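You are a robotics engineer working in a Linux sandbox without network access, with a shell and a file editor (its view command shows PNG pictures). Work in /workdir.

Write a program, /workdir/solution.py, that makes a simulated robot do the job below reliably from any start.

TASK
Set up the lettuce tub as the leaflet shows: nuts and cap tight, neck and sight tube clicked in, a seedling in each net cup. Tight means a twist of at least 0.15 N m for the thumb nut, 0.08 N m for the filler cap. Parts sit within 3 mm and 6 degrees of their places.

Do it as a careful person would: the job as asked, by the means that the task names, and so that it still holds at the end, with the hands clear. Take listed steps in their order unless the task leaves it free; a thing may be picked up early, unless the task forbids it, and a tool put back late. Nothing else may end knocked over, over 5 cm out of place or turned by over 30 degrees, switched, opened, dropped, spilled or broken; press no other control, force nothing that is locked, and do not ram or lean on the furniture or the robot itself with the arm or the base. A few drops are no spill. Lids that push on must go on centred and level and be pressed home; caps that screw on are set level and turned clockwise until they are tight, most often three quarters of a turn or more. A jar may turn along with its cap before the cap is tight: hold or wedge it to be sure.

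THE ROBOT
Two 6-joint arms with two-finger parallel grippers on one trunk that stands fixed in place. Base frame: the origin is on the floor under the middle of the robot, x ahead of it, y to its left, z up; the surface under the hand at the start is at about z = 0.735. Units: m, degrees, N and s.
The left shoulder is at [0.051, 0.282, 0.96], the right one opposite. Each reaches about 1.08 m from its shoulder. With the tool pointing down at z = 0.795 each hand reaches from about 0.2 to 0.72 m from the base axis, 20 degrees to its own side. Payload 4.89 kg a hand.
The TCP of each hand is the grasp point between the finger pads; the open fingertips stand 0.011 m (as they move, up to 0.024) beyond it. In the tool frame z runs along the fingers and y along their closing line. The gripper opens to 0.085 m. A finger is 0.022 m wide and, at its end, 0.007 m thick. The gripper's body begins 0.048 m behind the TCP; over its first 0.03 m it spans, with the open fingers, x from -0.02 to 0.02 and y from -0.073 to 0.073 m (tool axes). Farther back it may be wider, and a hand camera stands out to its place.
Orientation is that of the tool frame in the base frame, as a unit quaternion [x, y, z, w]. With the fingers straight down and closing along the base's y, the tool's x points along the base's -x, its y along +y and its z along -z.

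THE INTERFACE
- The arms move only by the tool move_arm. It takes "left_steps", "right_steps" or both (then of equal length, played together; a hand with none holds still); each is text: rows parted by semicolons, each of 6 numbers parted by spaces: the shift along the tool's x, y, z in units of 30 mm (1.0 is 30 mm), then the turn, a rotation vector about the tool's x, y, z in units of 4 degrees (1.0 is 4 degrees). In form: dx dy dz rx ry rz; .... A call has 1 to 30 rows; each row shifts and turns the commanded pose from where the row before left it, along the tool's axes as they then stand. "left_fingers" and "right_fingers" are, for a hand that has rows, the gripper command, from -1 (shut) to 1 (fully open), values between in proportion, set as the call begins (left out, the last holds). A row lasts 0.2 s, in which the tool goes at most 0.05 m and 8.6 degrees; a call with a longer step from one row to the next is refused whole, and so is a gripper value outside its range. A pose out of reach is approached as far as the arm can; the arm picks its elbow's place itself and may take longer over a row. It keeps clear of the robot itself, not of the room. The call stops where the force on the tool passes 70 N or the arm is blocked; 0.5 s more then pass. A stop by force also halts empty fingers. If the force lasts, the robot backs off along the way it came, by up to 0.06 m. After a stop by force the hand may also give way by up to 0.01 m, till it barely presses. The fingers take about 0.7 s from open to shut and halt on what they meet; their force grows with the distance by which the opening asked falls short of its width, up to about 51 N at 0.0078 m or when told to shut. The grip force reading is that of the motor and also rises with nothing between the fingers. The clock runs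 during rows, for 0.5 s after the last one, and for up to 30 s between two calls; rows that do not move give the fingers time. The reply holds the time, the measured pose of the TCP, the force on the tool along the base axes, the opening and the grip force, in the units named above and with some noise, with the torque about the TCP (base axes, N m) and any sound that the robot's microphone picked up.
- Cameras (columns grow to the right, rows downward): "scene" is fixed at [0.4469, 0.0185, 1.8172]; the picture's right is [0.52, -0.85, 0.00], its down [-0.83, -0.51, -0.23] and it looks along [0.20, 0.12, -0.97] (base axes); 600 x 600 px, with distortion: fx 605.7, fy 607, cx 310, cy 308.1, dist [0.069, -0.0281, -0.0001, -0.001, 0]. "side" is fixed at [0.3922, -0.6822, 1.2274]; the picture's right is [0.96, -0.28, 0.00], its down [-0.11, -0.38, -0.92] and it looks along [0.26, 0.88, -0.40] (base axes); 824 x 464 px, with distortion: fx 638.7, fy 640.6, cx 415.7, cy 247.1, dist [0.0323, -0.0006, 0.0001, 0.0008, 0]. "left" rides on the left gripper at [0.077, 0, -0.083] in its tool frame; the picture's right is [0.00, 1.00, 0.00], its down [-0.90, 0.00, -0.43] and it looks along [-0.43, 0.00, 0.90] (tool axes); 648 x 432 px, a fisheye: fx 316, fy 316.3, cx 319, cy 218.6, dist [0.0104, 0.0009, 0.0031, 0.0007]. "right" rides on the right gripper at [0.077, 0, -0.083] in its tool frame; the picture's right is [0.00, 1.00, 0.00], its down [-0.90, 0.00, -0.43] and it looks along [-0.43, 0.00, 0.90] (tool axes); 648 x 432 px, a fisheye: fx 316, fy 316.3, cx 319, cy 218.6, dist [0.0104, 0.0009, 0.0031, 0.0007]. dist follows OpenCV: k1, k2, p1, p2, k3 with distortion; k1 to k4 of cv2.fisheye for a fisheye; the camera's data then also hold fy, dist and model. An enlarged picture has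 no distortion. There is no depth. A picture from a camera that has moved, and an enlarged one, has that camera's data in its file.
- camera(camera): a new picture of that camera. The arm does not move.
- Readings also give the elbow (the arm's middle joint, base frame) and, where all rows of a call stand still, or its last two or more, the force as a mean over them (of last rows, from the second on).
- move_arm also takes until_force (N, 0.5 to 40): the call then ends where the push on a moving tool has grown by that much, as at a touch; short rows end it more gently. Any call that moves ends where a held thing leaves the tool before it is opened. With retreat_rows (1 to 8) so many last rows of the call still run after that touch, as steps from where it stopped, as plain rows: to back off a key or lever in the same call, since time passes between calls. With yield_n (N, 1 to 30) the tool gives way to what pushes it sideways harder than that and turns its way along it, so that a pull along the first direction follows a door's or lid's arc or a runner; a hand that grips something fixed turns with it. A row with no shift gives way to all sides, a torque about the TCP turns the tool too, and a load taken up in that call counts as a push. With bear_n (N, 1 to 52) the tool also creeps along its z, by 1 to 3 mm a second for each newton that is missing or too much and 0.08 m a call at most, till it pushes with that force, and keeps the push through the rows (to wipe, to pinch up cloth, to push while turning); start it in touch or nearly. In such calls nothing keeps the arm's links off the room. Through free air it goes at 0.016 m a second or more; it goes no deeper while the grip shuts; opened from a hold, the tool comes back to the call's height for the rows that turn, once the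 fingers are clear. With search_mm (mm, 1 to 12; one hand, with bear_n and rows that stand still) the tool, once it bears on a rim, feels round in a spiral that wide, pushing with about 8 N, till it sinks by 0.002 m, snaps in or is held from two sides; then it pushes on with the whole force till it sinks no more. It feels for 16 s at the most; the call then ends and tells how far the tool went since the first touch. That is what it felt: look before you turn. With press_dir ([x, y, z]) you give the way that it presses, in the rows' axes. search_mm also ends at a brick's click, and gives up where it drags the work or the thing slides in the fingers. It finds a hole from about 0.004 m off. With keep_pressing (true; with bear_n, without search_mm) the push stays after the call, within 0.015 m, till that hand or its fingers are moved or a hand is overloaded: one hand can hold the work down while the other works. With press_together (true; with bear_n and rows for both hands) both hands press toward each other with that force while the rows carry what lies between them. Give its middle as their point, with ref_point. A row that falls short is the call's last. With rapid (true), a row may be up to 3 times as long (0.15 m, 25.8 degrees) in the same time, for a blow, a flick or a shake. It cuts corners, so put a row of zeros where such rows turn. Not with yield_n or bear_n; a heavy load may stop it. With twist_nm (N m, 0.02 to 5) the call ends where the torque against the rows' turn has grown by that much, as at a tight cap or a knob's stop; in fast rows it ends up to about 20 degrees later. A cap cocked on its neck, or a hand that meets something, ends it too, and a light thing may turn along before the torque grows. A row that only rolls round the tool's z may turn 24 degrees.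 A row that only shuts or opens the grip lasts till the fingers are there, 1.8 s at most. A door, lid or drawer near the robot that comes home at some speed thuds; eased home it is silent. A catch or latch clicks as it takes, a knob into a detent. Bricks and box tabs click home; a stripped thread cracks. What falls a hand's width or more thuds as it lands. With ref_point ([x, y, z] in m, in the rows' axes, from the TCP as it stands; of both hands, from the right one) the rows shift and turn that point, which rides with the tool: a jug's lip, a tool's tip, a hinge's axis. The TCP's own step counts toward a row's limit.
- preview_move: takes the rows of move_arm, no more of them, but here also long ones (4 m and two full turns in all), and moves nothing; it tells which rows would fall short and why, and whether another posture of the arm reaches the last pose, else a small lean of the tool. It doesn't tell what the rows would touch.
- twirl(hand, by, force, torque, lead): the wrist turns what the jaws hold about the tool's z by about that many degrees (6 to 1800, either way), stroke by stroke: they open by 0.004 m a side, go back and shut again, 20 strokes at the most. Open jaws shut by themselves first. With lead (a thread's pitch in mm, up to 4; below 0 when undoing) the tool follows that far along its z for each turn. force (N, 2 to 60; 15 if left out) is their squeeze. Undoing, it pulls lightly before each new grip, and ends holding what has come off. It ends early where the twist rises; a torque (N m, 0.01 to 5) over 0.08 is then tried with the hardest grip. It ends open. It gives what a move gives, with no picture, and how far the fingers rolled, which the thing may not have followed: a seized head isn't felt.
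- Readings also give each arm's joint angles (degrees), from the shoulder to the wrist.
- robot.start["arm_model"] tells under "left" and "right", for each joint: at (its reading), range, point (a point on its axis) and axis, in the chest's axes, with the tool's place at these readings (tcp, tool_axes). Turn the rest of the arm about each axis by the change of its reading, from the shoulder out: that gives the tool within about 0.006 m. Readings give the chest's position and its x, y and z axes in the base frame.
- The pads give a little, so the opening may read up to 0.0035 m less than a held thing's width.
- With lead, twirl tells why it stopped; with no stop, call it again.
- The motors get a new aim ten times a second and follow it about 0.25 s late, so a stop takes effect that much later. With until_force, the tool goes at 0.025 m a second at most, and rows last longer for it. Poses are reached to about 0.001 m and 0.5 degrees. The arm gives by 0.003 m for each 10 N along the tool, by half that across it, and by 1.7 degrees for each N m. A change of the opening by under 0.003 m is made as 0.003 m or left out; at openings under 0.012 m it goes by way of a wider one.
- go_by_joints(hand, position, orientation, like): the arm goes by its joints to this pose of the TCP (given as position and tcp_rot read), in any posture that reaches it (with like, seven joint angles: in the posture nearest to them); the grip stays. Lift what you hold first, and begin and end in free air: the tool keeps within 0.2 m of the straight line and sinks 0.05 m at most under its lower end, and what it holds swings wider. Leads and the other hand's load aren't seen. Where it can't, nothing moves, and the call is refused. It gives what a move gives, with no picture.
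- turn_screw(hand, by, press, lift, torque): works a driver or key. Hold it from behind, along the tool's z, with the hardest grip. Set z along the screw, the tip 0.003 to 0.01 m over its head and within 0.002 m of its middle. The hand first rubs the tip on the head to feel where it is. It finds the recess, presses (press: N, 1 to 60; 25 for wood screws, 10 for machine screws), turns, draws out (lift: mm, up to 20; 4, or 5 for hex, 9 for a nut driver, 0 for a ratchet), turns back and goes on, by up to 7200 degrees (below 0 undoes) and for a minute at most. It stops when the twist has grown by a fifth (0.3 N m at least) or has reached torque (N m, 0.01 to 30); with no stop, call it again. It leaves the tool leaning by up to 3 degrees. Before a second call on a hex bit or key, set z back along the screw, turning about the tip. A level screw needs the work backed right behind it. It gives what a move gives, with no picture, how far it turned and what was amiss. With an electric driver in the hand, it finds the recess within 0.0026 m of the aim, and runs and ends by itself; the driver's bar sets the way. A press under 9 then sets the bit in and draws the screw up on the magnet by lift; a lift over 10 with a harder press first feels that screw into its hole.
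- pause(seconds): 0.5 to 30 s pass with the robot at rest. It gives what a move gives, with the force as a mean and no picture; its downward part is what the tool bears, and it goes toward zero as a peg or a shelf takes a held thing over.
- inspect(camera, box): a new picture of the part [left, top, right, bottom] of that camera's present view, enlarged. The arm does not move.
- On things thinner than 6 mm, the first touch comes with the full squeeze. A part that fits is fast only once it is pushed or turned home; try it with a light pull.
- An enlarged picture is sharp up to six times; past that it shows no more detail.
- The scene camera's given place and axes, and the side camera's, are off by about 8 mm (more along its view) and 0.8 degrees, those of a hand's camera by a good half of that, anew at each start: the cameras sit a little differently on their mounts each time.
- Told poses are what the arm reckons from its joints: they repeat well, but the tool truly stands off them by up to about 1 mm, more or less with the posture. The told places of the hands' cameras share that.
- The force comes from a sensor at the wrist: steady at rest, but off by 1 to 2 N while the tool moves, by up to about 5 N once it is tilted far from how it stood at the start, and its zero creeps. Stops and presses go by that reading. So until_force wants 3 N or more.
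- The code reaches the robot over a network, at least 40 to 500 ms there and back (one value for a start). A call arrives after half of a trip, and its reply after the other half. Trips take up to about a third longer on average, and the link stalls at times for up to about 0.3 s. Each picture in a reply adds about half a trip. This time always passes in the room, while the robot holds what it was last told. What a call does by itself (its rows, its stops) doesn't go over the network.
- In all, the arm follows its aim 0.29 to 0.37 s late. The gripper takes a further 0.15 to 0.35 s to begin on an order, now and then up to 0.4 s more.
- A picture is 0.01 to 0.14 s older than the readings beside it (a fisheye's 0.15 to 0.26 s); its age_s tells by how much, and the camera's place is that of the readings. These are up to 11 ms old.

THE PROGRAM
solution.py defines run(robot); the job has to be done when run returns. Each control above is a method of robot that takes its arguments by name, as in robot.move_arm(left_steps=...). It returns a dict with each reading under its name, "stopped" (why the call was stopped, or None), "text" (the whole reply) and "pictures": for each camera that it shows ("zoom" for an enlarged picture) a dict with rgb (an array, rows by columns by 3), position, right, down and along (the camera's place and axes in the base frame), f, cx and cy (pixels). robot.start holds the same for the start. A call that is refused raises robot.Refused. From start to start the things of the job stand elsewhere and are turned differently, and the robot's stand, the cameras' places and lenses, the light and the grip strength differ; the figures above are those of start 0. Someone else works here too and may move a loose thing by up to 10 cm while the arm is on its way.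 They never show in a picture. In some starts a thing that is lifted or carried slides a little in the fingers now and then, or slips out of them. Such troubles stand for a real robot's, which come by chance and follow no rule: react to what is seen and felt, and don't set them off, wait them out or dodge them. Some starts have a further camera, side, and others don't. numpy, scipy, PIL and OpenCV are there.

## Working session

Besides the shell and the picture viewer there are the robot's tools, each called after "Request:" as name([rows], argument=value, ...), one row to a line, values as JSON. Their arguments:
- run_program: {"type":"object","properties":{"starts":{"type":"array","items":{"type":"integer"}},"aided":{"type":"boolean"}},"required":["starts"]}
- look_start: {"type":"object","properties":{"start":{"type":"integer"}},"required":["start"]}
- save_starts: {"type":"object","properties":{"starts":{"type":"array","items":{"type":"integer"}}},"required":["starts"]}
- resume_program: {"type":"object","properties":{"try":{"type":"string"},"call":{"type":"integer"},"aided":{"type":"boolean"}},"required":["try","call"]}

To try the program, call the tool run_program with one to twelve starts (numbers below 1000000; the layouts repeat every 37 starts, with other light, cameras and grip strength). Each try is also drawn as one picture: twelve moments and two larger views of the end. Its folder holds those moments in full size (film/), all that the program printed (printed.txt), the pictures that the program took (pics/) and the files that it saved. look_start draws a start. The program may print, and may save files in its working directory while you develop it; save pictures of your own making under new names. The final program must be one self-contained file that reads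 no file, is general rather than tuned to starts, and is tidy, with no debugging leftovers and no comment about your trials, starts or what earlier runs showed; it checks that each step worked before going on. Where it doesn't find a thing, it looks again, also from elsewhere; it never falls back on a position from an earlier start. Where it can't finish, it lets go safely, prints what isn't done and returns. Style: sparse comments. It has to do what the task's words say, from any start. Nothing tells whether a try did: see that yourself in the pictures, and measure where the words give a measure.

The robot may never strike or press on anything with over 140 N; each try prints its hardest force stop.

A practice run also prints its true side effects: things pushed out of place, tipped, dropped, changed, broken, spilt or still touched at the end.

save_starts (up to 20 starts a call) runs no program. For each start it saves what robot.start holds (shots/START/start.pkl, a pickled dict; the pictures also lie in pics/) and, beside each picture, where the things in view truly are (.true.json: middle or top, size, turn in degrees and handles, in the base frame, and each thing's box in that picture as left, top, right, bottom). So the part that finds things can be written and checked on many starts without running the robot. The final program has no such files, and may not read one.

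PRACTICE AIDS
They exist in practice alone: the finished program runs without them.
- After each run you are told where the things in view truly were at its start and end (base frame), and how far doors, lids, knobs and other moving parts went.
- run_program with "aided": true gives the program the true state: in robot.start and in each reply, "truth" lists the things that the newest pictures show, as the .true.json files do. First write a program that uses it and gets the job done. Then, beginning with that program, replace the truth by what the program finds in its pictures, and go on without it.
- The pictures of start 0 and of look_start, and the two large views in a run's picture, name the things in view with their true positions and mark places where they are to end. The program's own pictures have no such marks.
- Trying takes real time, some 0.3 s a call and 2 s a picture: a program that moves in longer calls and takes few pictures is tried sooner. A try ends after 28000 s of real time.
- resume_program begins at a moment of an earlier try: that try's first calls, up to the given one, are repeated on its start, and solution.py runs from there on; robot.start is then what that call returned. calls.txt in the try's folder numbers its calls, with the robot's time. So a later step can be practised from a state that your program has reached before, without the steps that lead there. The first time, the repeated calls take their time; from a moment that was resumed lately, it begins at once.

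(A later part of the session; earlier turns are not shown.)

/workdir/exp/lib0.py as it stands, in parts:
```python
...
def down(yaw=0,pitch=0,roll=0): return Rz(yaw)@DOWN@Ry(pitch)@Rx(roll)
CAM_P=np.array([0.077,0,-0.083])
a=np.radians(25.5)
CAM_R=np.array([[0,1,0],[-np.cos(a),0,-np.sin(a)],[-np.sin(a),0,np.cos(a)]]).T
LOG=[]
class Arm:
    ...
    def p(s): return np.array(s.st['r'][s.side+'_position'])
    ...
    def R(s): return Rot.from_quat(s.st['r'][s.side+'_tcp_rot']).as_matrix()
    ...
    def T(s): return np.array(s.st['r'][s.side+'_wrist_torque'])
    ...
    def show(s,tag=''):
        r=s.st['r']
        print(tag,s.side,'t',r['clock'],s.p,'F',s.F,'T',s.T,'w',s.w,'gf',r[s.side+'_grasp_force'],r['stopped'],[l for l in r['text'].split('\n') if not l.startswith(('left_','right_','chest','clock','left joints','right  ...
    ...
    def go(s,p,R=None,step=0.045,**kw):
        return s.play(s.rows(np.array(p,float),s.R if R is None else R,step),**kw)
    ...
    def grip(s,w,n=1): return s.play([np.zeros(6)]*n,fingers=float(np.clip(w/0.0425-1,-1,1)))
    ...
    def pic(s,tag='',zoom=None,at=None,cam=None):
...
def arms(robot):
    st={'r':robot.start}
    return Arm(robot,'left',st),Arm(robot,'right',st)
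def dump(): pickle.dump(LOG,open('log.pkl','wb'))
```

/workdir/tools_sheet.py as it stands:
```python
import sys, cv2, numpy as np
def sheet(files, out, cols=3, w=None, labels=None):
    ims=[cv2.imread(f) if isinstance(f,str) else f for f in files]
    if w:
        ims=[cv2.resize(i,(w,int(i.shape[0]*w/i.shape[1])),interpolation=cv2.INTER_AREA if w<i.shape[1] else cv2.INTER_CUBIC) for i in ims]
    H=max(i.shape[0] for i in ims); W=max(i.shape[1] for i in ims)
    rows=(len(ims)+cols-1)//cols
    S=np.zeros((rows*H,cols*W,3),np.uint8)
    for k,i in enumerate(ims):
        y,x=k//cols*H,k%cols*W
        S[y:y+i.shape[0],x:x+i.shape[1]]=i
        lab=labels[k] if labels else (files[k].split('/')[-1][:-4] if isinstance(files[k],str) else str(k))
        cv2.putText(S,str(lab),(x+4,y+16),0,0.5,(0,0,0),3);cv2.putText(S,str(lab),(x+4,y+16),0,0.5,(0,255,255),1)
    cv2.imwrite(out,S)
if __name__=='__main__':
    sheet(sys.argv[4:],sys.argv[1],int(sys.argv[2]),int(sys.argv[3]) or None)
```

Request:
run_program(starts=[0])

```text
start 0: the program ran to its end; ended at 45 s after 39 calls; force stops 0; side effects: none; picture: runs/005_start0/film.png
truly, at the start (base frame, m): level float middle [0.58, 0.02, 0.792], turned -90.0 degrees; holed tub lid middle [0.705, 0.51, 0.77], turned 0.0 degrees; net cup middle [0.66, 0.015, 0.767], turned -90.0 degrees; lettuce seedling middle [0.83, 0.404, 0.786], turned -90.0 degrees; net cup middle [0.661, -0.118, 0.767], turned 124.0 degrees; lettuce seedling middle [0.831, 0.334, 0.786], turned -23.0 degrees; net cup middle [0.555, -0.108, 0.767], turned -1.0 degrees; lettuce seedling middle [0.831, 0.266, 0.786], turned 44.0 degrees; net cup middle [0.731, 0.027, 0.767], turned 25.0 degrees; lettuce seedling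 middle [0.791, 0.19, 0.786], turned 175.0 degrees; net cup middle [0.745, -0.07, 0.767], turned -90.0 degrees; lettuce seedling middle [0.829, 0.125, 0.786], turned 178.0 degrees; net cup middle [0.745, -0.155, 0.767], turned -90.0 degrees; lettuce seedling middle [0.813, 0.017, 0.786], turned 58.0 degrees; thumb nut middle [0.58, -0.04, 0.751], turned -90.0 degrees; thumb nut middle [0.531, -0.007, 0.744], turned 165.0 degrees
truly, at the end (base frame, m): level float middle [0.58, 0.02, 0.792], turned -90.0 degrees; holed tub lid middle [0.705, 0.51, 0.77], turned 0.0 degrees; net cup middle [0.66, 0.015, 0.767], turned -90.0 degrees; lettuce seedling middle [0.83, 0.404, 0.786], turned -90.0 degrees; net cup middle [0.661, -0.118, 0.767], turned 124.0 degrees; lettuce seedling middle [0.831, 0.334, 0.786], turned -23.0 degrees; net cup middle [0.555, -0.108, 0.767], turned -1.0 degrees; lettuce seedling middle [0.831, 0.266, 0.786], turned 44.0 degrees; net cup middle [0.731, 0.027, 0.767], turned 25.0 degrees; lettuce seedling middle [0.791, 0.19, 0.786], turned 175.0 degrees; net cup middle [0.745, -0.07, 0.767], turned -90.0 degrees; lettuce seedling middle [0.829, 0.125, 0.786], turned 178.0 degrees; net cup middle [0.745, -0.155, 0.767], turned -90.0 degrees; lettuce seedling middle [0.813, 0.017, 0.786], turned 58.0 degrees; thumb nut middle [0.58, -0.04, 0.751], turned -90.0 degrees; thumb nut middle [0.531, -0.007, 0.744], turned 165.0 degrees
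.9, 'cy': 324.9, 'age_s': 0.175, 'rgb': (648, 648, 3)}
 left t 14.9 [0.7057 0.4947 0.9534] F [ 0.7  0.  -0.6] T [0.03 0.1  0.01] w 0.0853 gf 0.0 None []
13.617725133895874
14.77771282196045
15.665421485900879 {'position': array([0.7056, 0.5377, 1.0575]), 'right': array([ 1.    ,  0.0021, -0.0013]), 'down': array([ 0.0023, -0.9956,  0.0937]), 'along': array([-0.0011, -0.0937, -0.9956]), 'f': 405.6, 'cx': 324.9, 'cy': 324.9, 'age_s': 0.167, 'rgb': (648, 648, 3)}
 left t 17.7 [0.6832 0.532  0.9019] F [-0.1 -0.3  0.3] T [ 0.04 -0.01  0.  ] w 0.0853 gf 0.0 None []
17.248794078826904
18.261919736862183
19.17900562286377 {'position': array([0.6289, 0.586 , 0.9844]), 'right': array([ 0.7082,  0.706 , -0.0029]), 'down': array([ 0.6383, -0.6386,  0.4299]), 'along': array([ 0.3017, -0.3064, -0.9029]), 'f': 405.6, 'cx': 324.9, 'cy': 324.9, 'age_s': 0.168, 'rgb': (648, 648, 3)}
 left t 21.5 [0.6831 0.488  0.9018] F [0.  0.  0.2] T [-0.01  0.01  0.  ] w 0.0853 gf 0.0 None []
21.3831627368927
22.58090877532959
23.55843234062195 {'position': array([0.6288, 0.4331, 0.9846]), 'right': array([-0.7075,  0.7067, -0.0001]), 'down': array([0.6377, 0.6384, 0.4309]), 'along': array([ 0.3047,  0.3048, -0.9024]), 'f': 405.6, 'cx': 324.9, 'cy': 324.9, 'age_s': 0.165, 'rgb': (648, 648, 3)}
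 left t 24.1 [0.6877 0.5107 0.8741] F [-0.1 -0.6  0.5] T [ 0.09 -0.01  0.  ] w 0.0853 gf 0.0 None []
24.956554174423218
25.873188018798828
26.72833561897278 {'position': array([0.6102, 0.5091, 0.9565]), 'right': array([0.0002, 1.    , 0.0035]), 'down': array([ 0.9001, -0.0017,  0.4355]), 'along': array([ 0.4355,  0.003 , -0.9001]), 'f': 405.6, 'cx': 324.9, 'cy': 324.9, 'age_s': 0.176, 'rgb': (648, 648, 3)}
 left t 30.5 [0.7213 0.5005 0.9531] F [-0.5 -0.2  0.5] T [ 0.01 -0.06  0.02] w 0.0853 gf 0.0 None []
30.723548650741577
31.622630834579468
32.52589797973633 {'position': array([0.7746, 0.4691, 1.0482]), 'right': array([-0.5019, -0.865 , -0.0001]), 'down': array([-0.8332,  0.4835,  0.2686]), 'along': array([-0.2323,  0.1349, -0.9632]), 'f': 405.6, 'cx': 324.9, 'cy': 324.9, 'age_s': 0.18, 'rgb': (648, 648, 3)}
 left t 37.9 [0.5489 0.2997 0.9998] F [ 0.   0.3 -0.1] T [-0.04  0.03 -0.01] w 0.0853 gf 0.1 None []
 left t 39.9 [0.549  0.2997 0.9998] F [ 0.   0.3 -0.1] T [-0.03  0.02 -0.01] w 0.0605 gf 0.0 None []
 left t 42.1 [0.5489 0.2997 0.9998] F [0.1 0.2 0. ] T [-0.02  0.04  0.  ] w 0.0305 gf 0.1 None []
 left t 44.2 [0.5489 0.2997 0.9998] F [0.1 0.2 0.1] T [-0.02  0.03 -0.01] w 0.0 gf 37.9 None []
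```

```bash
cd /workdir; d=$(ls -d runs/* | tail -1); ls $d; cut -c1-420 $d/printed.txt | head -60
```

```text
calls.txt
film
film.png
log.pkl
pics
printed.txt
solution.py
 left t 2.5 [0.5996 0.5104 1.0003] F [-0.5 -0.1  0.1] T [ 0.02 -0.08  0.  ] w 0.0853 gf 0.0 None []
2.6670761108398438
 left t 4.0 [0.7199 0.5097 0.9524] F [-0.4  0.1 -0.3] T [-0.03 -0.03  0.  ] w 0.0853 gf 0.1 None []
3.498573064804077
4.455502510070801
5.4219536781311035 {'position': array([0.6765, 0.5082, 1.0569]), 'right': array([-0.0012,  1.    ,  0.0056]), 'down': array([0.9955, 0.0007, 0.0949]), 'along': array([ 0.0949,  0.0056, -0.9955]), 'f': 405.6, 'cx': 324.9, 'cy': 324.9, 'age_s': 0.178, 'rgb': (648, 648, 3)}
 left t 7.8 [0.7054 0.5255 0.9536] F [-1.   0.3  0.8] T [ 0.01 -0.12  0.05] w 0.0853 gf 0.0 None []
7.3077392578125
8.384054899215698
9.533396244049072 {'position': array([0.7057, 0.4807, 1.0583]), 'right': array([-1.    ,  0.0014, -0.0004]), 'down': array([0.0013, 0.9954, 0.0959]), 'along': array([ 0.0006,  0.0959, -0.9954]), 'f': 405.6, 'cx': 324.9, 'cy': 324.9, 'age_s': 0.175, 'rgb': (648, 648, 3)}
 left t 14.9 [0.7057 0.4947 0.9534] F [ 0.7  0.  -0.6] T [0.03 0.1  0.01] w 0.0853 gf 0.0 None []
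13.617725133895874
14.77771282196045
15.665421485900879 {'position': array([0.7056, 0.5377, 1.0575]), 'right': array([ 1.    ,  0.0021, -0.0013]), 'down': array([ 0.0023, -0.9956,  0.0937]), 'along': array([-0.0011, -0.0937, -0.9956]), 'f': 405.6, 'cx': 324.9, 'cy': 324.9, 'age_s': 0.167, 'rgb': (648, 648, 3)}
 left t 17.7 [0.6832 0.532  0.9019] F [-0.1 -0.3  0.3] T [ 0.04 -0.01  0.  ] w 0.0853 gf 0.0 None []
17.248794078826904
18.261919736862183
19.17900562286377 {'position': array([0.6289, 0.586 , 0.9844]), 'right': array([ 0.7082,  0.706 , -0.0029]), 'down': array([ 0.6383, -0.6386,  0.4299]), 'along': array([ 0.3017, -0.3064, -0.9029]), 'f': 405.6, 'cx': 324.9, 'cy': 324.9, 'age_s': 0.168, 'rgb': (648, 648, 3)}
 left t 21.5 [0.6831 0.488  0.9018] F [0.  0.  0.2] T [-0.01  0.01  0.  ] w 0.0853 gf 0.0 None []
21.3831627368927
22.58090877532959
23.55843234062195 {'position': array([0.6288, 0.4331, 0.9846]), 'right': array([-0.7075,  0.7067, -0.0001]), 'down': array([0.6377, 0.6384, 0.4309]), 'along': array([ 0.3047,  0.3048, -0.9024]), 'f': 405.6, 'cx': 324.9, 'cy': 324.9, 'age_s': 0.165, 'rgb': (648, 648, 3)}
 left t 24.1 [0.6877 0.5107 0.8741] F [-0.1 -0.6  0.5] T [ 0.09 -0.01  0.  ] w 0.0853 gf 0.0 None []
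24.956554174423218
25.873188018798828
26.72833561897278 {'position': array([0.6102, 0.5091, 0.9565]), 'right': array([0.0002, 1.    , 0.0035]), 'down': array([ 0.9001, -0.0017,  0.4355]), 'along': array([ 0.4355,  0.003 , -0.9001]), 'f': 405.6, 'cx': 324.9, 'cy': 324.9, 'age_s': 0.176, 'rgb': (648, 648, 3)}
 left t 30.5 [0.7213 0.5005 0.9531] F [-0.5 -0.2  0.5] T [ 0.01 -0.06  0.02] w 0.0853 gf 0.0 None []
30.723548650741577
31.622630834579468
32.52589797973633 {'position': array([0.7746, 0.4691, 1.0482]), 'right': array([-0.5019, -0.865 , -0.0001]), 'down': array([-0.8332,  0.4835,  0.2686]), 'along': array([-0.2323,  0.1349, -0.9632]), 'f': 405.6, 'cx': 324.9, 'cy': 324.9, 'age_s': 0.18, 'rgb': (648, 648, 3)}
 left t 37.9 [0.5489 0.2997 0.9998] F [ 0.   0.3 -0.1] T [-0.04  0.03 -0.01] w 0.0853 gf 0.1 None []
 left t 39.9 [0.549  0.2997 0.9998] F [ 0.   0.3 -0.1] T [-0.03  0.02 -0.01] w 0.0605 gf 0.0 None []
 left t 42.1 [0.5489 0.2997 0.9998] F [0.1 0.2 0. ] T [-0.02  0.04  0.  ] w 0.0305 gf 0.1 None []
 left t 44.2 [0.5489 0.2997 0.9998] F [0.1 0.2 0.1] T [-0.02  0.03 -0.01] w 0.0 gf 37.9 None []
```

```bash
cd /workdir; python3 -c "
import pickle,cv2
from tools_sheet import sheet
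L=pickle.load(open('runs/005_start0/log.pkl','rb'))
ims=[l['pic']['rgb'][...,::-1].copy() for l in L]
print([(i,l['tag'],l['pic']['rgb'].shape,l['pic']['f']) for i,l in enumerate(L)])
sheet([ims[i] for i in (1,2,12,16,18,22)],'tmp/a.png',3)
"
```

```text
[(0, 'fing', (432, 648, 3), 316.0), (1, 'lid', (432, 648, 3), 316.0), (2, 'lid', (648, 648, 3), 405.6), (3, 'lid', (432, 648, 3), 316.0), (4, 'lid', (648, 648, 3), 405.6), (5, 'lid', (432, 648, 3), 316.0), (6, 'lid', (648, 648, 3), 405.6), (7, 'lid', (432, 648, 3), 316.0), (8, 'lid', (648, 648, 3), 405.6), (9, 'lid', (432, 648, 3), 316.0), (10, 'lid', (648, 648, 3), 405.6), (11, 'lid', (432, 648, 3), 316.0), (12, 'lid', (648, 648, 3), 405.6), (13, 'lid', (432, 648, 3), 316.0), (14, 'lid', (648, 648, 3), 405.6), (15, 'fing', (432, 648, 3), 316.0), (16, 'fing', (648, 648, 3), 489.3), (17, 'fing', (432, 648, 3), 316.0), (18, 'fing', (648, 648, 3), 489.3), (19, 'fing', (432, 648, 3), 316.0), (20, 'fing', (648, 648, 3), 489.3), (21, 'fing', (432, 648, 3), 316.0), (22, 'fing', (648, 648, 3), 489.3)]
```

View /workdir/tmp/a.png

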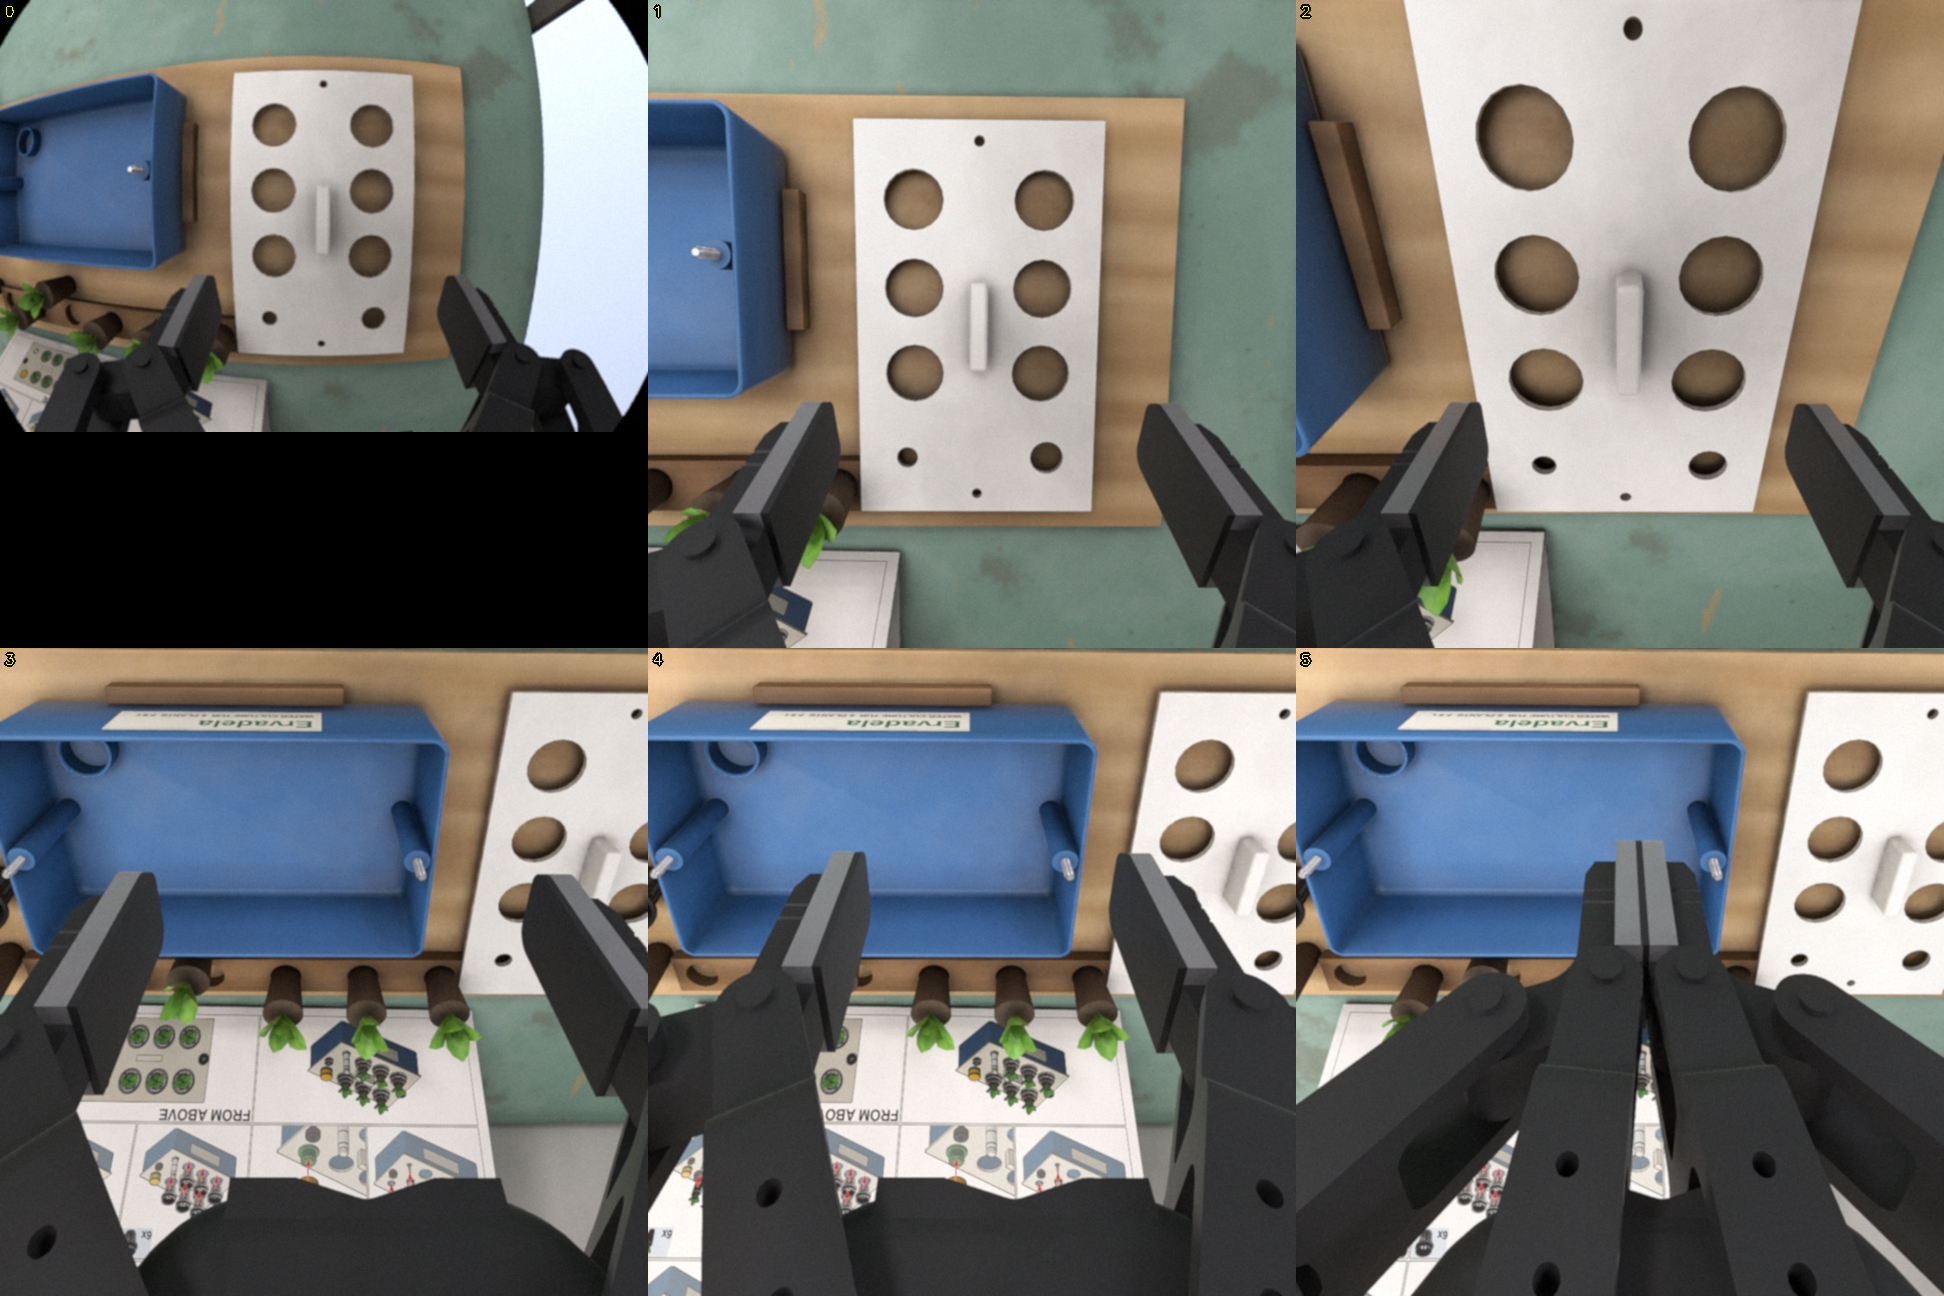

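```bash
cd /workdir; cat > exp/vis0.py <<'EOF'
import numpy as np, cv2, pickle
from scipy.spatial.transform import Rotation as Rot
from scipy.optimize import least_squares
np.set_printoptions(precision=4, suppress=True, linewidth=160)
def unit(v):
    v=np.asarray(v,float); return v/np.linalg.norm(v,axis=-1,keepdims=True)
def rv(v): return Rot.from_rotvec(v).as_matrix()
class View:
    def __init__(s,pic,fix=None,off=0.):
        s.pic=pic; s.rgb=pic['rgb']; s.img=s.rgb.astype(np.float32)
        U,_,Vt=np.linalg.svd(np.array([pic['right'],pic['down'],pic['along']]).T)
        s.R0,s.p0=U@Vt,np.array(pic['position'])
        s.f=np.array([pic['f'],pic.get('fy',pic['f'])]); s.c=np.array([pic['cx'],pic['cy']])+off
        s.model=pic.get('model'); s.k=pic.get('dist'); s.h,s.w=s.rgb.shape[:2]
        s.set(np.zeros(6) if fix is None else fix)
    def set(s,fix):
        s.p=s.p0+s.R0@fix[:3]; s.R=s.R0@rv(fix[3:6])
    def project(s,X):
        c=(np.asarray(X)-s.p)@s.R
        if s.model=='fisheye':
            r=np.maximum(np.hypot(c[...,0],c[...,1]),1e-9); t=np.arctan2(r,c[...,2]); t2=t*t; k=s.k
            xy=c[...,:2]*(t*(1+t2*(k[0]+t2*(k[1]+t2*(k[2]+t2*k[3]))))/r)[...,None]
        else:
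            xy=c[...,:2]/np.maximum(c[...,2:],1e-3)
            if s.model:
                k=s.k; x,y=xy[...,0],xy[...,1]; r2=x*x+y*y; g=1+r2*(k[0]+r2*(k[1]+r2*k[4]))
                xy=np.stack([x*g+2*k[2]*x*y+k[3]*(r2+2*x*x),y*g+k[2]*(r2+2*y*y)+2*k[3]*x*y],-1)
        return xy*s.f+s.c
    def ray(s,uv):
        q=(np.asarray(uv,float)-s.c)/s.f
        if s.model=='fisheye':
            r=np.maximum(np.linalg.norm(q,axis=-1),1e-9); t=r.copy(); k=s.k
            for _ in range(8):
                t2=t*t; t=r/(1+t2*(k[0]+t2*(k[1]+t2*(k[2]+t2*k[3]))))
            d=np.concatenate([q*(np.sin(t)/r)[...,None],np.cos(t)[...,None]],-1)
        else:
            xy=q
            if s.model:
                for _ in range(6):
                    r2=(xy*xy).sum(-1,keepdims=True); xy=q/(1+r2*(s.k[0]+r2*s.k[1]))
            d=unit(np.concatenate([xy,np.ones_like(xy[...,:1])],-1))
        return d@s.R.T
    def onz(s,uv,z):
        d=s.ray(uv); return s.p+d*((z-s.p[2])/d[...,2:])
    def sample(s,uv,img=None):
        uv=uv.astype(np.float32)
        return cv2.remap(s.img if img is None else img,uv[...,0],uv[...,1],cv2.INTER_LINEAR,borderMode=cv2.BORDER_REPLICATE)
def find_edges(v,uv,n,reach,sign=0):
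    from scipy.ndimage import gaussian_filter1d
    t=np.arange(-reach-3,reach+3.01,0.5)
    tan=n[:,::-1]*[1,-1]
    prof=sum(v.sample(uv[:,None]+t[None,:,None]*n[:,None]+k*tan[:,None]) for k in(-1,0,1))/3
    g=gaussian_filter1d(prof,1.6,axis=1,order=1)*2
    g=np.linalg.norm(g,axis=2)/1.7 if sign==0 else sign*g.mean(2)
    sc=g*np.exp(-0.5*(t/reach)**2); sc[:,:6]=0; sc[:,-6:]=0
    peak=np.zeros_like(g,bool); peak[:,1:-1]=(g[:,1:-1]>=g[:,:-2])&(g[:,1:-1]>g[:,2:])
    i=np.clip((sc*peak).argmax(1),1,len(t)-2); r=np.arange(len(uv))
    a,b,c=g[r,i-1],g[r,i],g[r,i+1]
    d=t[i]+0.25*(a-c)/np.minimum(a-2*b+c,-1e-6)
    ok=(sc*peak)[r,i]>0
    ok&=(uv[:,0]>4)&(uv[:,0]<v.w-5)&(uv[:,1]>4)&(uv[:,1]<v.h-5)
    return uv+np.where(ok,d,0)[:,None]*n,np.where(ok,b,0)
def ortho(v,cx,cy,z,hw,hh,res):
    ys=cy+hw-np.arange(int(2*hw/res))*res; xs=cx+hh-np.arange(int(2*hh/res))*res
    X=np.stack(np.broadcast_arrays(xs[:,None],ys[None,:],z),-1)
    return v.sample(v.project(X)).astype(np.uint8)
EOF
cat > exp/cal1.py <<'EOF'
import sys; sys.path.insert(0,'exp')
from vis0 import *
L=pickle.load(open('runs/005_start0/log.pkl','rb'))
V=[View(l['pic']) for l in L if l['tag']=='lid']
o=ortho(V[1],0.705,0.51,0.759,0.1,0.15,0.0005)
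g=cv2.cvtColor(o,cv2.COLOR_RGB2GRAY); m=(g<170).astype(np.uint8)
n,lab,st,ce=cv2.connectedComponentsWithStats(m)
H=[]
for i in range(1,n):
    if 50<st[i,4]<9000 and abs(st[i,2]-st[i,3])<8:
        print(0.15-ce[i,1]*0.0005,0.1-ce[i,0]*0.0005,np.sqrt(st[i,4]/np.pi)*0.0005); H.append([0.15-ce[i,1]*0.0005,0.1-ce[i,0]*0.0005,np.sqrt(st[i,4]/np.pi)*0.0005])
H=np.array(H)
th=np.linspace(0,2*np.pi,48,endpoint=False)
def pts(x):
    h=x[10:].reshape(-1,3)
    C=np.stack([0.705+h[:,0:1]+h[:,2:3]*np.cos(th),0.51+h[:,1:2]+h[:,2:3]*np.sin(th),np.full((len(h),len(th)),x[6])],-1).reshape(-1,3)
    N=np.tile(np.stack([np.cos(th),np.sin(th),0*th],-1),(len(h),1))
    return C,N
def setv(x):
    for v in V:
        v.set(x[:6]); v.c=np.array([v.pic['cx'],v.pic['cy']])+(x[7] if v.model else x[8])
x=np.r_[np.zeros(6),0.759,0,0,0,H.ravel()]
for reach in (14,10,6,3,2,2):
    setv(x); C,N=pts(x); obs=[]
    for v in V:
        uv=v.project(C); T=v.project(C+1e-4*np.cross(N,[0,0,1]))-uv; n=unit(T[:,::-1]*[1,-1]); n*=np.sign(((v.project(C+1e-4*N)-uv)*n).sum(1))[:,None]
        e,s=find_edges(v,uv,n,reach,1)
        near=((v.p-C)*N).sum(1)>0
        ok=(s>8)&(near|(reach>5))
        obs.append((e,n,ok))
    def res(x):
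        setv(x); C,N=pts(x)
        return np.concatenate([((v.project(C[ok])-e[ok])*n[ok]).sum(1) for v,(e,n,ok) in zip(V,obs)]+[x[7:10]*[.3,.3,100]])
    r=least_squares(res,x,loss='cauchy',f_scale=reach/6,x_scale='jac'); x=r.x
    print(reach,np.median(np.abs(r.fun)),x[:3]*1000,np.degrees(x[3:6]),x[6:9])
print(x[10:].reshape(-1,3)*1000)
k=0
for v,(e,n,ok) in zip(V,obs):
    d=r.fun[k:k+ok.sum()]; k+=ok.sum(); g=np.abs(d)<1
    print(v.model,ok.sum(),np.linalg.lstsq(n[ok][g],d[g],rcond=None)[0],d[g].std())
np.save('tmp/fix0_left.npy',x[:6])
EOF
python3 exp/cal1.py
```

```text
0.1294049773755656 0.0027171945701357503 0.004193640567770972
0.1011313518696069 0.05575503355704698 0.012884044615137237
0.10076136363636362 -0.050077153110047845 0.00815639419182351
0.03604914777428428 0.04977941419824591 0.02192912813023267
0.03569117900914896 -0.04363309166235113 0.02147073106966027
-0.026841621253406 0.05021721730245232 0.021616635097022035
-0.02737399860675724 -0.043292319749216296 0.02137601089110949
-0.09005495356037155 0.05066907464740283 0.021509612259827924
-0.09062888771744862 -0.04305139694254087 0.021280869121537028
-0.1311302083333333 0.004049479166666675 0.003908820095223359
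14 0.3631434718326695 [-4.6016 -0.0341  6.6159] [-0.2024  0.11   -0.096 ] [ 0.7599 -0.7806 -0.4307]
10 0.18969360021717496 [-4.6854  0.1307  5.2548] [-0.1726  0.1245 -0.13  ] [ 0.76   -0.7693 -0.4131]
6 0.18530928026411808 [-4.7209  0.1644  5.3071] [-0.1767  0.1417 -0.1268] [ 0.76   -0.7137 -0.3398]
3 0.15426003177259778 [-4.7267  0.5231  2.4291] [-0.0532  0.0858 -0.0338] [ 0.7604 -0.9194 -0.7205]
2 0.15126419805257768 [-4.7432  0.5056  2.5975] [-0.0619  0.0945 -0.0259] [ 0.7603 -0.8924 -0.6807]
2 0.1526620177282337 [-4.7421  0.5018  2.5951] [-0.0612  0.093  -0.0242] [ 0.7603 -0.8994 -0.6896]
[[ 129.2473   -1.1709    3.3982]
 [ 101.38     51.2949   12.0405]
 [ 100.7054  -53.2567    7.4002]
 [  37.0087   45.6384   20.9684]
 [  36.4449  -46.9156   20.931 ]
 [ -25.3613   45.9981   20.9736]
 [ -25.9292  -46.5689   20.9429]
 [ -87.7832   46.3332   21.0271]
 [ -88.1961  -46.2075   20.9232]
 [-128.173     0.2649    3.4411]]
fisheye 208 [ 0.1422 -0.345 ] 0.27957296141480426
None 208 [-0.0659  0.0068] 0.14211573901173413
fisheye 204 [0.0203 0.2761] 0.2681170005911815
None 203 [-0.121   0.1529] 0.17110093282404404
fisheye 204 [ 0.1508 -0.0309] 0.1813258146302184
None 204 [ 0.1448 -0.1116] 0.18582449894540726
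fisheye 209 [-0.2018  0.1652] 0.2461718031328167
None 209 [-0.2176  0.2082] 0.21469003117577468
fisheye 212 [-0.1403 -0.2487] 0.1435380903734712
None 212 [-0.1298  0.0367] 0.17242128802330495
fisheye 210 [ 0.2448 -0.188 ] 0.26183905043124495
None 209 [ 0.1962 -0.1035] 0.27007141437969645
fisheye 213 [ 0.1105 -0.0078] 0.14207646929202825
None 212 [-0.0079  0.0053] 0.13697755459316893
```

```bash
cd /workdir; cat > exp/q.py <<'EOF'
import sys,json; sys.path.insert(0,'exp')
from vis0 import *
def load(f):
    p=json.load(open(f+'.json')); p['rgb']=cv2.imread(f+'.png')[...,::-1].copy(); return p
if __name__=='__main__':
    v=View(load('runs/003_start0/pics/008_zoom'))
    print(v.onz(np.array([[322,158.],[208,318],[193,385],[250,228],[430,330]]),0.76))
    v=View(load('runs/003_start0/pics/009_zoom'))
    print(v.onz(np.array([[212,542.],[264,310]]),0.755))
    v=View(load('runs/003_start0/pics/010_zoom'))
    print(v.onz(np.array([[130,160.],[478,368]]),0.82),v.onz(np.array([[396,434.]]),0.755))
EOF
python3 exp/q.py
```

```text
[[ 0.8648 -0.074   0.76  ]
 [ 0.7788 -0.0663  0.76  ]
 [ 0.7506 -0.0746  0.76  ]
 [ 0.822  -0.0627  0.76  ]
 [ 0.8227 -0.1472  0.76  ]]
[[ 0.4295 -0.0906  0.755 ]
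 [ 0.5802 -0.0432  0.755 ]]
[[0.6594 0.3572 0.82  ]
 [0.6594 0.0991 0.82  ]] [[0.6076 0.127  0.755 ]]
```

```bash
cd /workdir; cat > exp/e2.py <<'EOF'
def run(robot):
    L,R=arms(robot)
    R.go([0.45,-0.5,1.1],down(0))
    def shot(tag,X,d,yaw,pitch,zoom):
        Rt=down(yaw,pitch); Rc=Rt@CAM_R
        dirn=Rc@unit([0,-0.15,1])
        p=np.array(X)-dirn*d-Rt@CAM_P
        L.go([L.p[0],L.p[1],max(L.p[2],0.9)]) if L.p[2]<0.89 else None
        L.go([p[0],p[1],max(p[2],0.9)],Rt)
        L.go(p,Rt); L.show(tag)
        L.pic(tag,zoom,at=X)
    for yaw,pitch in ((0,15),(60,0),(-40,0)):
        shot('tub',[0.66,0.23,0.79],0.3,yaw,pitch,1.2)
        L.pic('stud',6,at=[0.66,0.357,0.82]); L.pic('stud',6,at=[0.66,0.10,0.82]); L.pic('ring',6,at=[0.607,0.127,0.755])
    shot('stud',[0.66,0.357,0.82],0.18,0,-25,6)
    shot('float',[0.58,0.02,0.79],0.2,0,-25,2)
    L.pic('nut',6,at=[0.58,-0.04,0.751]); L.pic('nut2',6,at=[0.531,-0.007,0.744]); L.pic('cup',4,at=[0.66,0.015,0.767]); L.pic('seed',5,at=[0.813,0.017,0.786])
    shot('cup',[0.555,-0.108,0.767],0.19,-60,-25,4)
    shot('cap',[0.43,-0.09,0.743],0.19,-60,-25,6)
    shot('cap',[0.43,-0.09,0.743],0.18,-60,15,6)
    shot('nut',[0.58,-0.04,0.751],0.2,-30,15,6)
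    L.pic('float',3,at=[0.58,0.02,0.79]); L.pic('cup',4,at=[0.555,-0.108,0.767])
    shot('tube',[0.779,-0.066,0.755],0.2,-30,20,4)
    L.pic('neck',6,at=[0.865,-0.074,0.76]); L.pic('seed',4,at=[0.813,0.017,0.786])
    shot('neck',[0.865,-0.074,0.76],0.22,-50,-20,6)
    L.pic('seed',3,at=[0.813,0.017,0.786]); L.pic('tube',4,at=[0.779,-0.066,0.755])
    shot('seed',[0.829,0.125,0.786],0.22,0,-25,3)
    L.pic('seed',3,at=[0.791,0.19,0.786]); L.pic('over')
    shot('lid',[0.705,0.51,0.77],0.25,60,-30,3)
    L.pic('over')
    # the right hand seen by the left camera
    L.go([0.5,0.3,1.0],down(0)); L.go([0.5,0.15,1.0],down(-90,-55))
    R.go([0.5,-0.2,0.95],down(0)); R.show()
    L.pic('hand',1.3); LOG[-1]['other']=(R.p,R.R,R.w)
    R.grip(0.03); L.pic('hand',1.3); LOG[-1]['other']=(R.p,R.R,R.w)
    R.go(R.p,down(90)); L.pic('hand',1.3); LOG[-1]['other']=(R.p,R.R,R.w)
    R.grip(0.085); L.pic('hand',1.3); LOG[-1]['other']=(R.p,R.R,R.w)
    R.grip(0.0); L.pic('hand',1.3); LOG[-1]['other']=(R.p,R.R,R.w)
    dump()
EOF
cat exp/lib0.py exp/e2.py > solution.py
```

```text
(no output)
```

Request:
run_program(starts=[0])

```text
start 0: the program ran to its end; ended at 79 s after 79 calls; force stops 0; side effects: none; picture: runs/006_start0/film.png
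truly, at the start (base frame, m): level float middle [0.58, 0.02, 0.792], turned -90.0 degrees; holed tub lid middle [0.705, 0.51, 0.77], turned 0.0 degrees; net cup middle [0.66, 0.015, 0.767], turned -90.0 degrees; lettuce seedling middle [0.83, 0.404, 0.786], turned -90.0 degrees; net cup middle [0.661, -0.118, 0.767], turned 124.0 degrees; lettuce seedling middle [0.831, 0.334, 0.786], turned -23.0 degrees; net cup middle [0.555, -0.108, 0.767], turned -1.0 degrees; lettuce seedling middle [0.831, 0.266, 0.786], turned 44.0 degrees; net cup middle [0.731, 0.027, 0.767], turned 25.0 degrees; lettuce seedling middle [0.791, 0.19, 0.786], turned 175.0 degrees; net cup middle [0.745, -0.07, 0.767], turned -90.0 degrees; lettuce seedling middle [0.829, 0.125, 0.786], turned 178.0 degrees; net cup middle [0.745, -0.155, 0.767], turned -90.0 degrees; lettuce seedling middle [0.813, 0.017, 0.786], turned 58.0 degrees; thumb nut middle [0.58, -0.04, 0.751], turned -90.0 degrees; thumb nut middle [0.531, -0.007, 0.744], turned 165.0 degrees
truly, at the end (base frame, m): level float middle [0.58, 0.02, 0.792], turned -90.0 degrees; holed tub lid middle [0.705, 0.51, 0.77], turned 0.0 degrees; net cup middle [0.66, 0.015, 0.767], turned -90.0 degrees; lettuce seedling middle [0.83, 0.404, 0.786], turned -90.0 degrees; net cup middle [0.661, -0.118, 0.767], turned 124.0 degrees; lettuce seedling middle [0.831, 0.334, 0.786], turned -23.0 degrees; net cup middle [0.555, -0.108, 0.767], turned -1.0 degrees; lettuce seedling middle [0.831, 0.266, 0.786], turned 44.0 degrees; net cup middle [0.731, 0.027, 0.767], turned 25.0 degrees; lettuce seedling middle [0.791, 0.19, 0.786], turned 175.0 degrees; net cup middle [0.745, -0.07, 0.767], turned -90.0 degrees; lettuce seedling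 middle [0.829, 0.125, 0.786], turned 178.0 degrees; net cup middle [0.745, -0.155, 0.767], turned -90.0 degrees; lettuce seedling middle [0.813, 0.017, 0.786], turned 58.0 degrees; thumb nut middle [0.58, -0.04, 0.751], turned -90.0 degrees; thumb nut middle [0.531, -0.007, 0.744], turned 165.0 degrees
tub left t 4.6 [0.7033 0.2299 0.9896] F [-0.5  0.4 -0.3] T [-0.07 -0.04  0.  ] w 0.0853 gf 0.0 None []
tub left t 9.2 [0.6552 0.2206 0.9942] F [0.2 0.  0.1] T [0.   0.05 0.  ] w 0.0853 gf 0.0 None []
tub left t 14.9 [0.6518 0.2367 0.9936] F [-0.1  0.   0.3] T [-0.01 -0.02 -0.01] w 0.0853 gf 0.1 None []
stud left t 19.2 [0.6448 0.3574 0.9119] F [ 0.2 -0.9  0.4] T [0.11 0.03 0.07] w 0.0853 gf 0.0 None []
float left t 23.0 [0.5512 0.02   0.8954] F [ 0.1 -0.1  0.5] T [0.01 0.02 0.04] w 0.0853 gf 0.1 None []
cup left t 27.9 [ 0.5442 -0.0886  0.8654] F [-0.8  0.   1. ] T [ 0.04 -0.08  0.08] w 0.0853 gf 0.1 None []
cap left t 31.9 [ 0.4187 -0.0714  0.8412] F [-0.6 -0.1  1.3] T [ 0.07 -0.04  0.07] w 0.0853 gf 0.2 None []
cap left t 36.6 [ 0.4537 -0.1304  0.8222] F [ 0.1 -0.2 -0.7] T [ 0.05  0.05 -0.01] w 0.0853 gf 0.1 None []
nut left t 41.1 [ 0.6198 -0.0637  0.8512] F [-0.4  0.3 -0.1] T [-0.04 -0.04  0.  ] w 0.0853 gf 0.0 None []
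tube left t 45.9 [ 0.7221 -0.0769  0.8982] F [-0.4  0.2 -0.7] T [ 0.   -0.01 -0.01] w 0.0853 gf 0.2 None ['left hand out of reach, approached as far as the arm can: row 1 (row 1: joint 3 at its end (1 is at the shoulder); short by 0.038 m and 1.0 degrees)']
neck left t 50.0 [ 0.8448 -0.0492  0.884 ] F [-0.6 -0.1  0.8] T [ 0.03 -0.05  0.05] w 0.0853 gf 0.0 None []
seed left t 55.2 [0.7873 0.1247 0.9071] F [-0.1 -0.4  0.3] T [ 0.05 -0.02  0.04] w 0.0853 gf 0.0 None []
lid left t 59.8 [0.6682 0.4448 0.9068] F [ 0.6 -0.2 -1. ] T [0.07 0.03 0.04] w 0.0853 gf 0.1 None []
 right t 68.9 [ 0.5001 -0.1999  0.9505] F [ 0.1 -0.4  0.4] T [0.08 0.   0.01] w 0.0853 gf 0.1 None []
```

```bash
cd /workdir; d=$(ls -d runs/* | tail -1); python3 -c "
import pickle,cv2
from tools_sheet import sheet
L=pickle.load(open('$d/log.pkl','rb'))
ims=[l['pic']['rgb'][...,::-1].copy() for l in L]
sheet(ims,'tmp/a.png',8,240,labels=[f'{i} '+l['tag'] for i,l in enumerate(L)])
"
```

```text
(no output)
```

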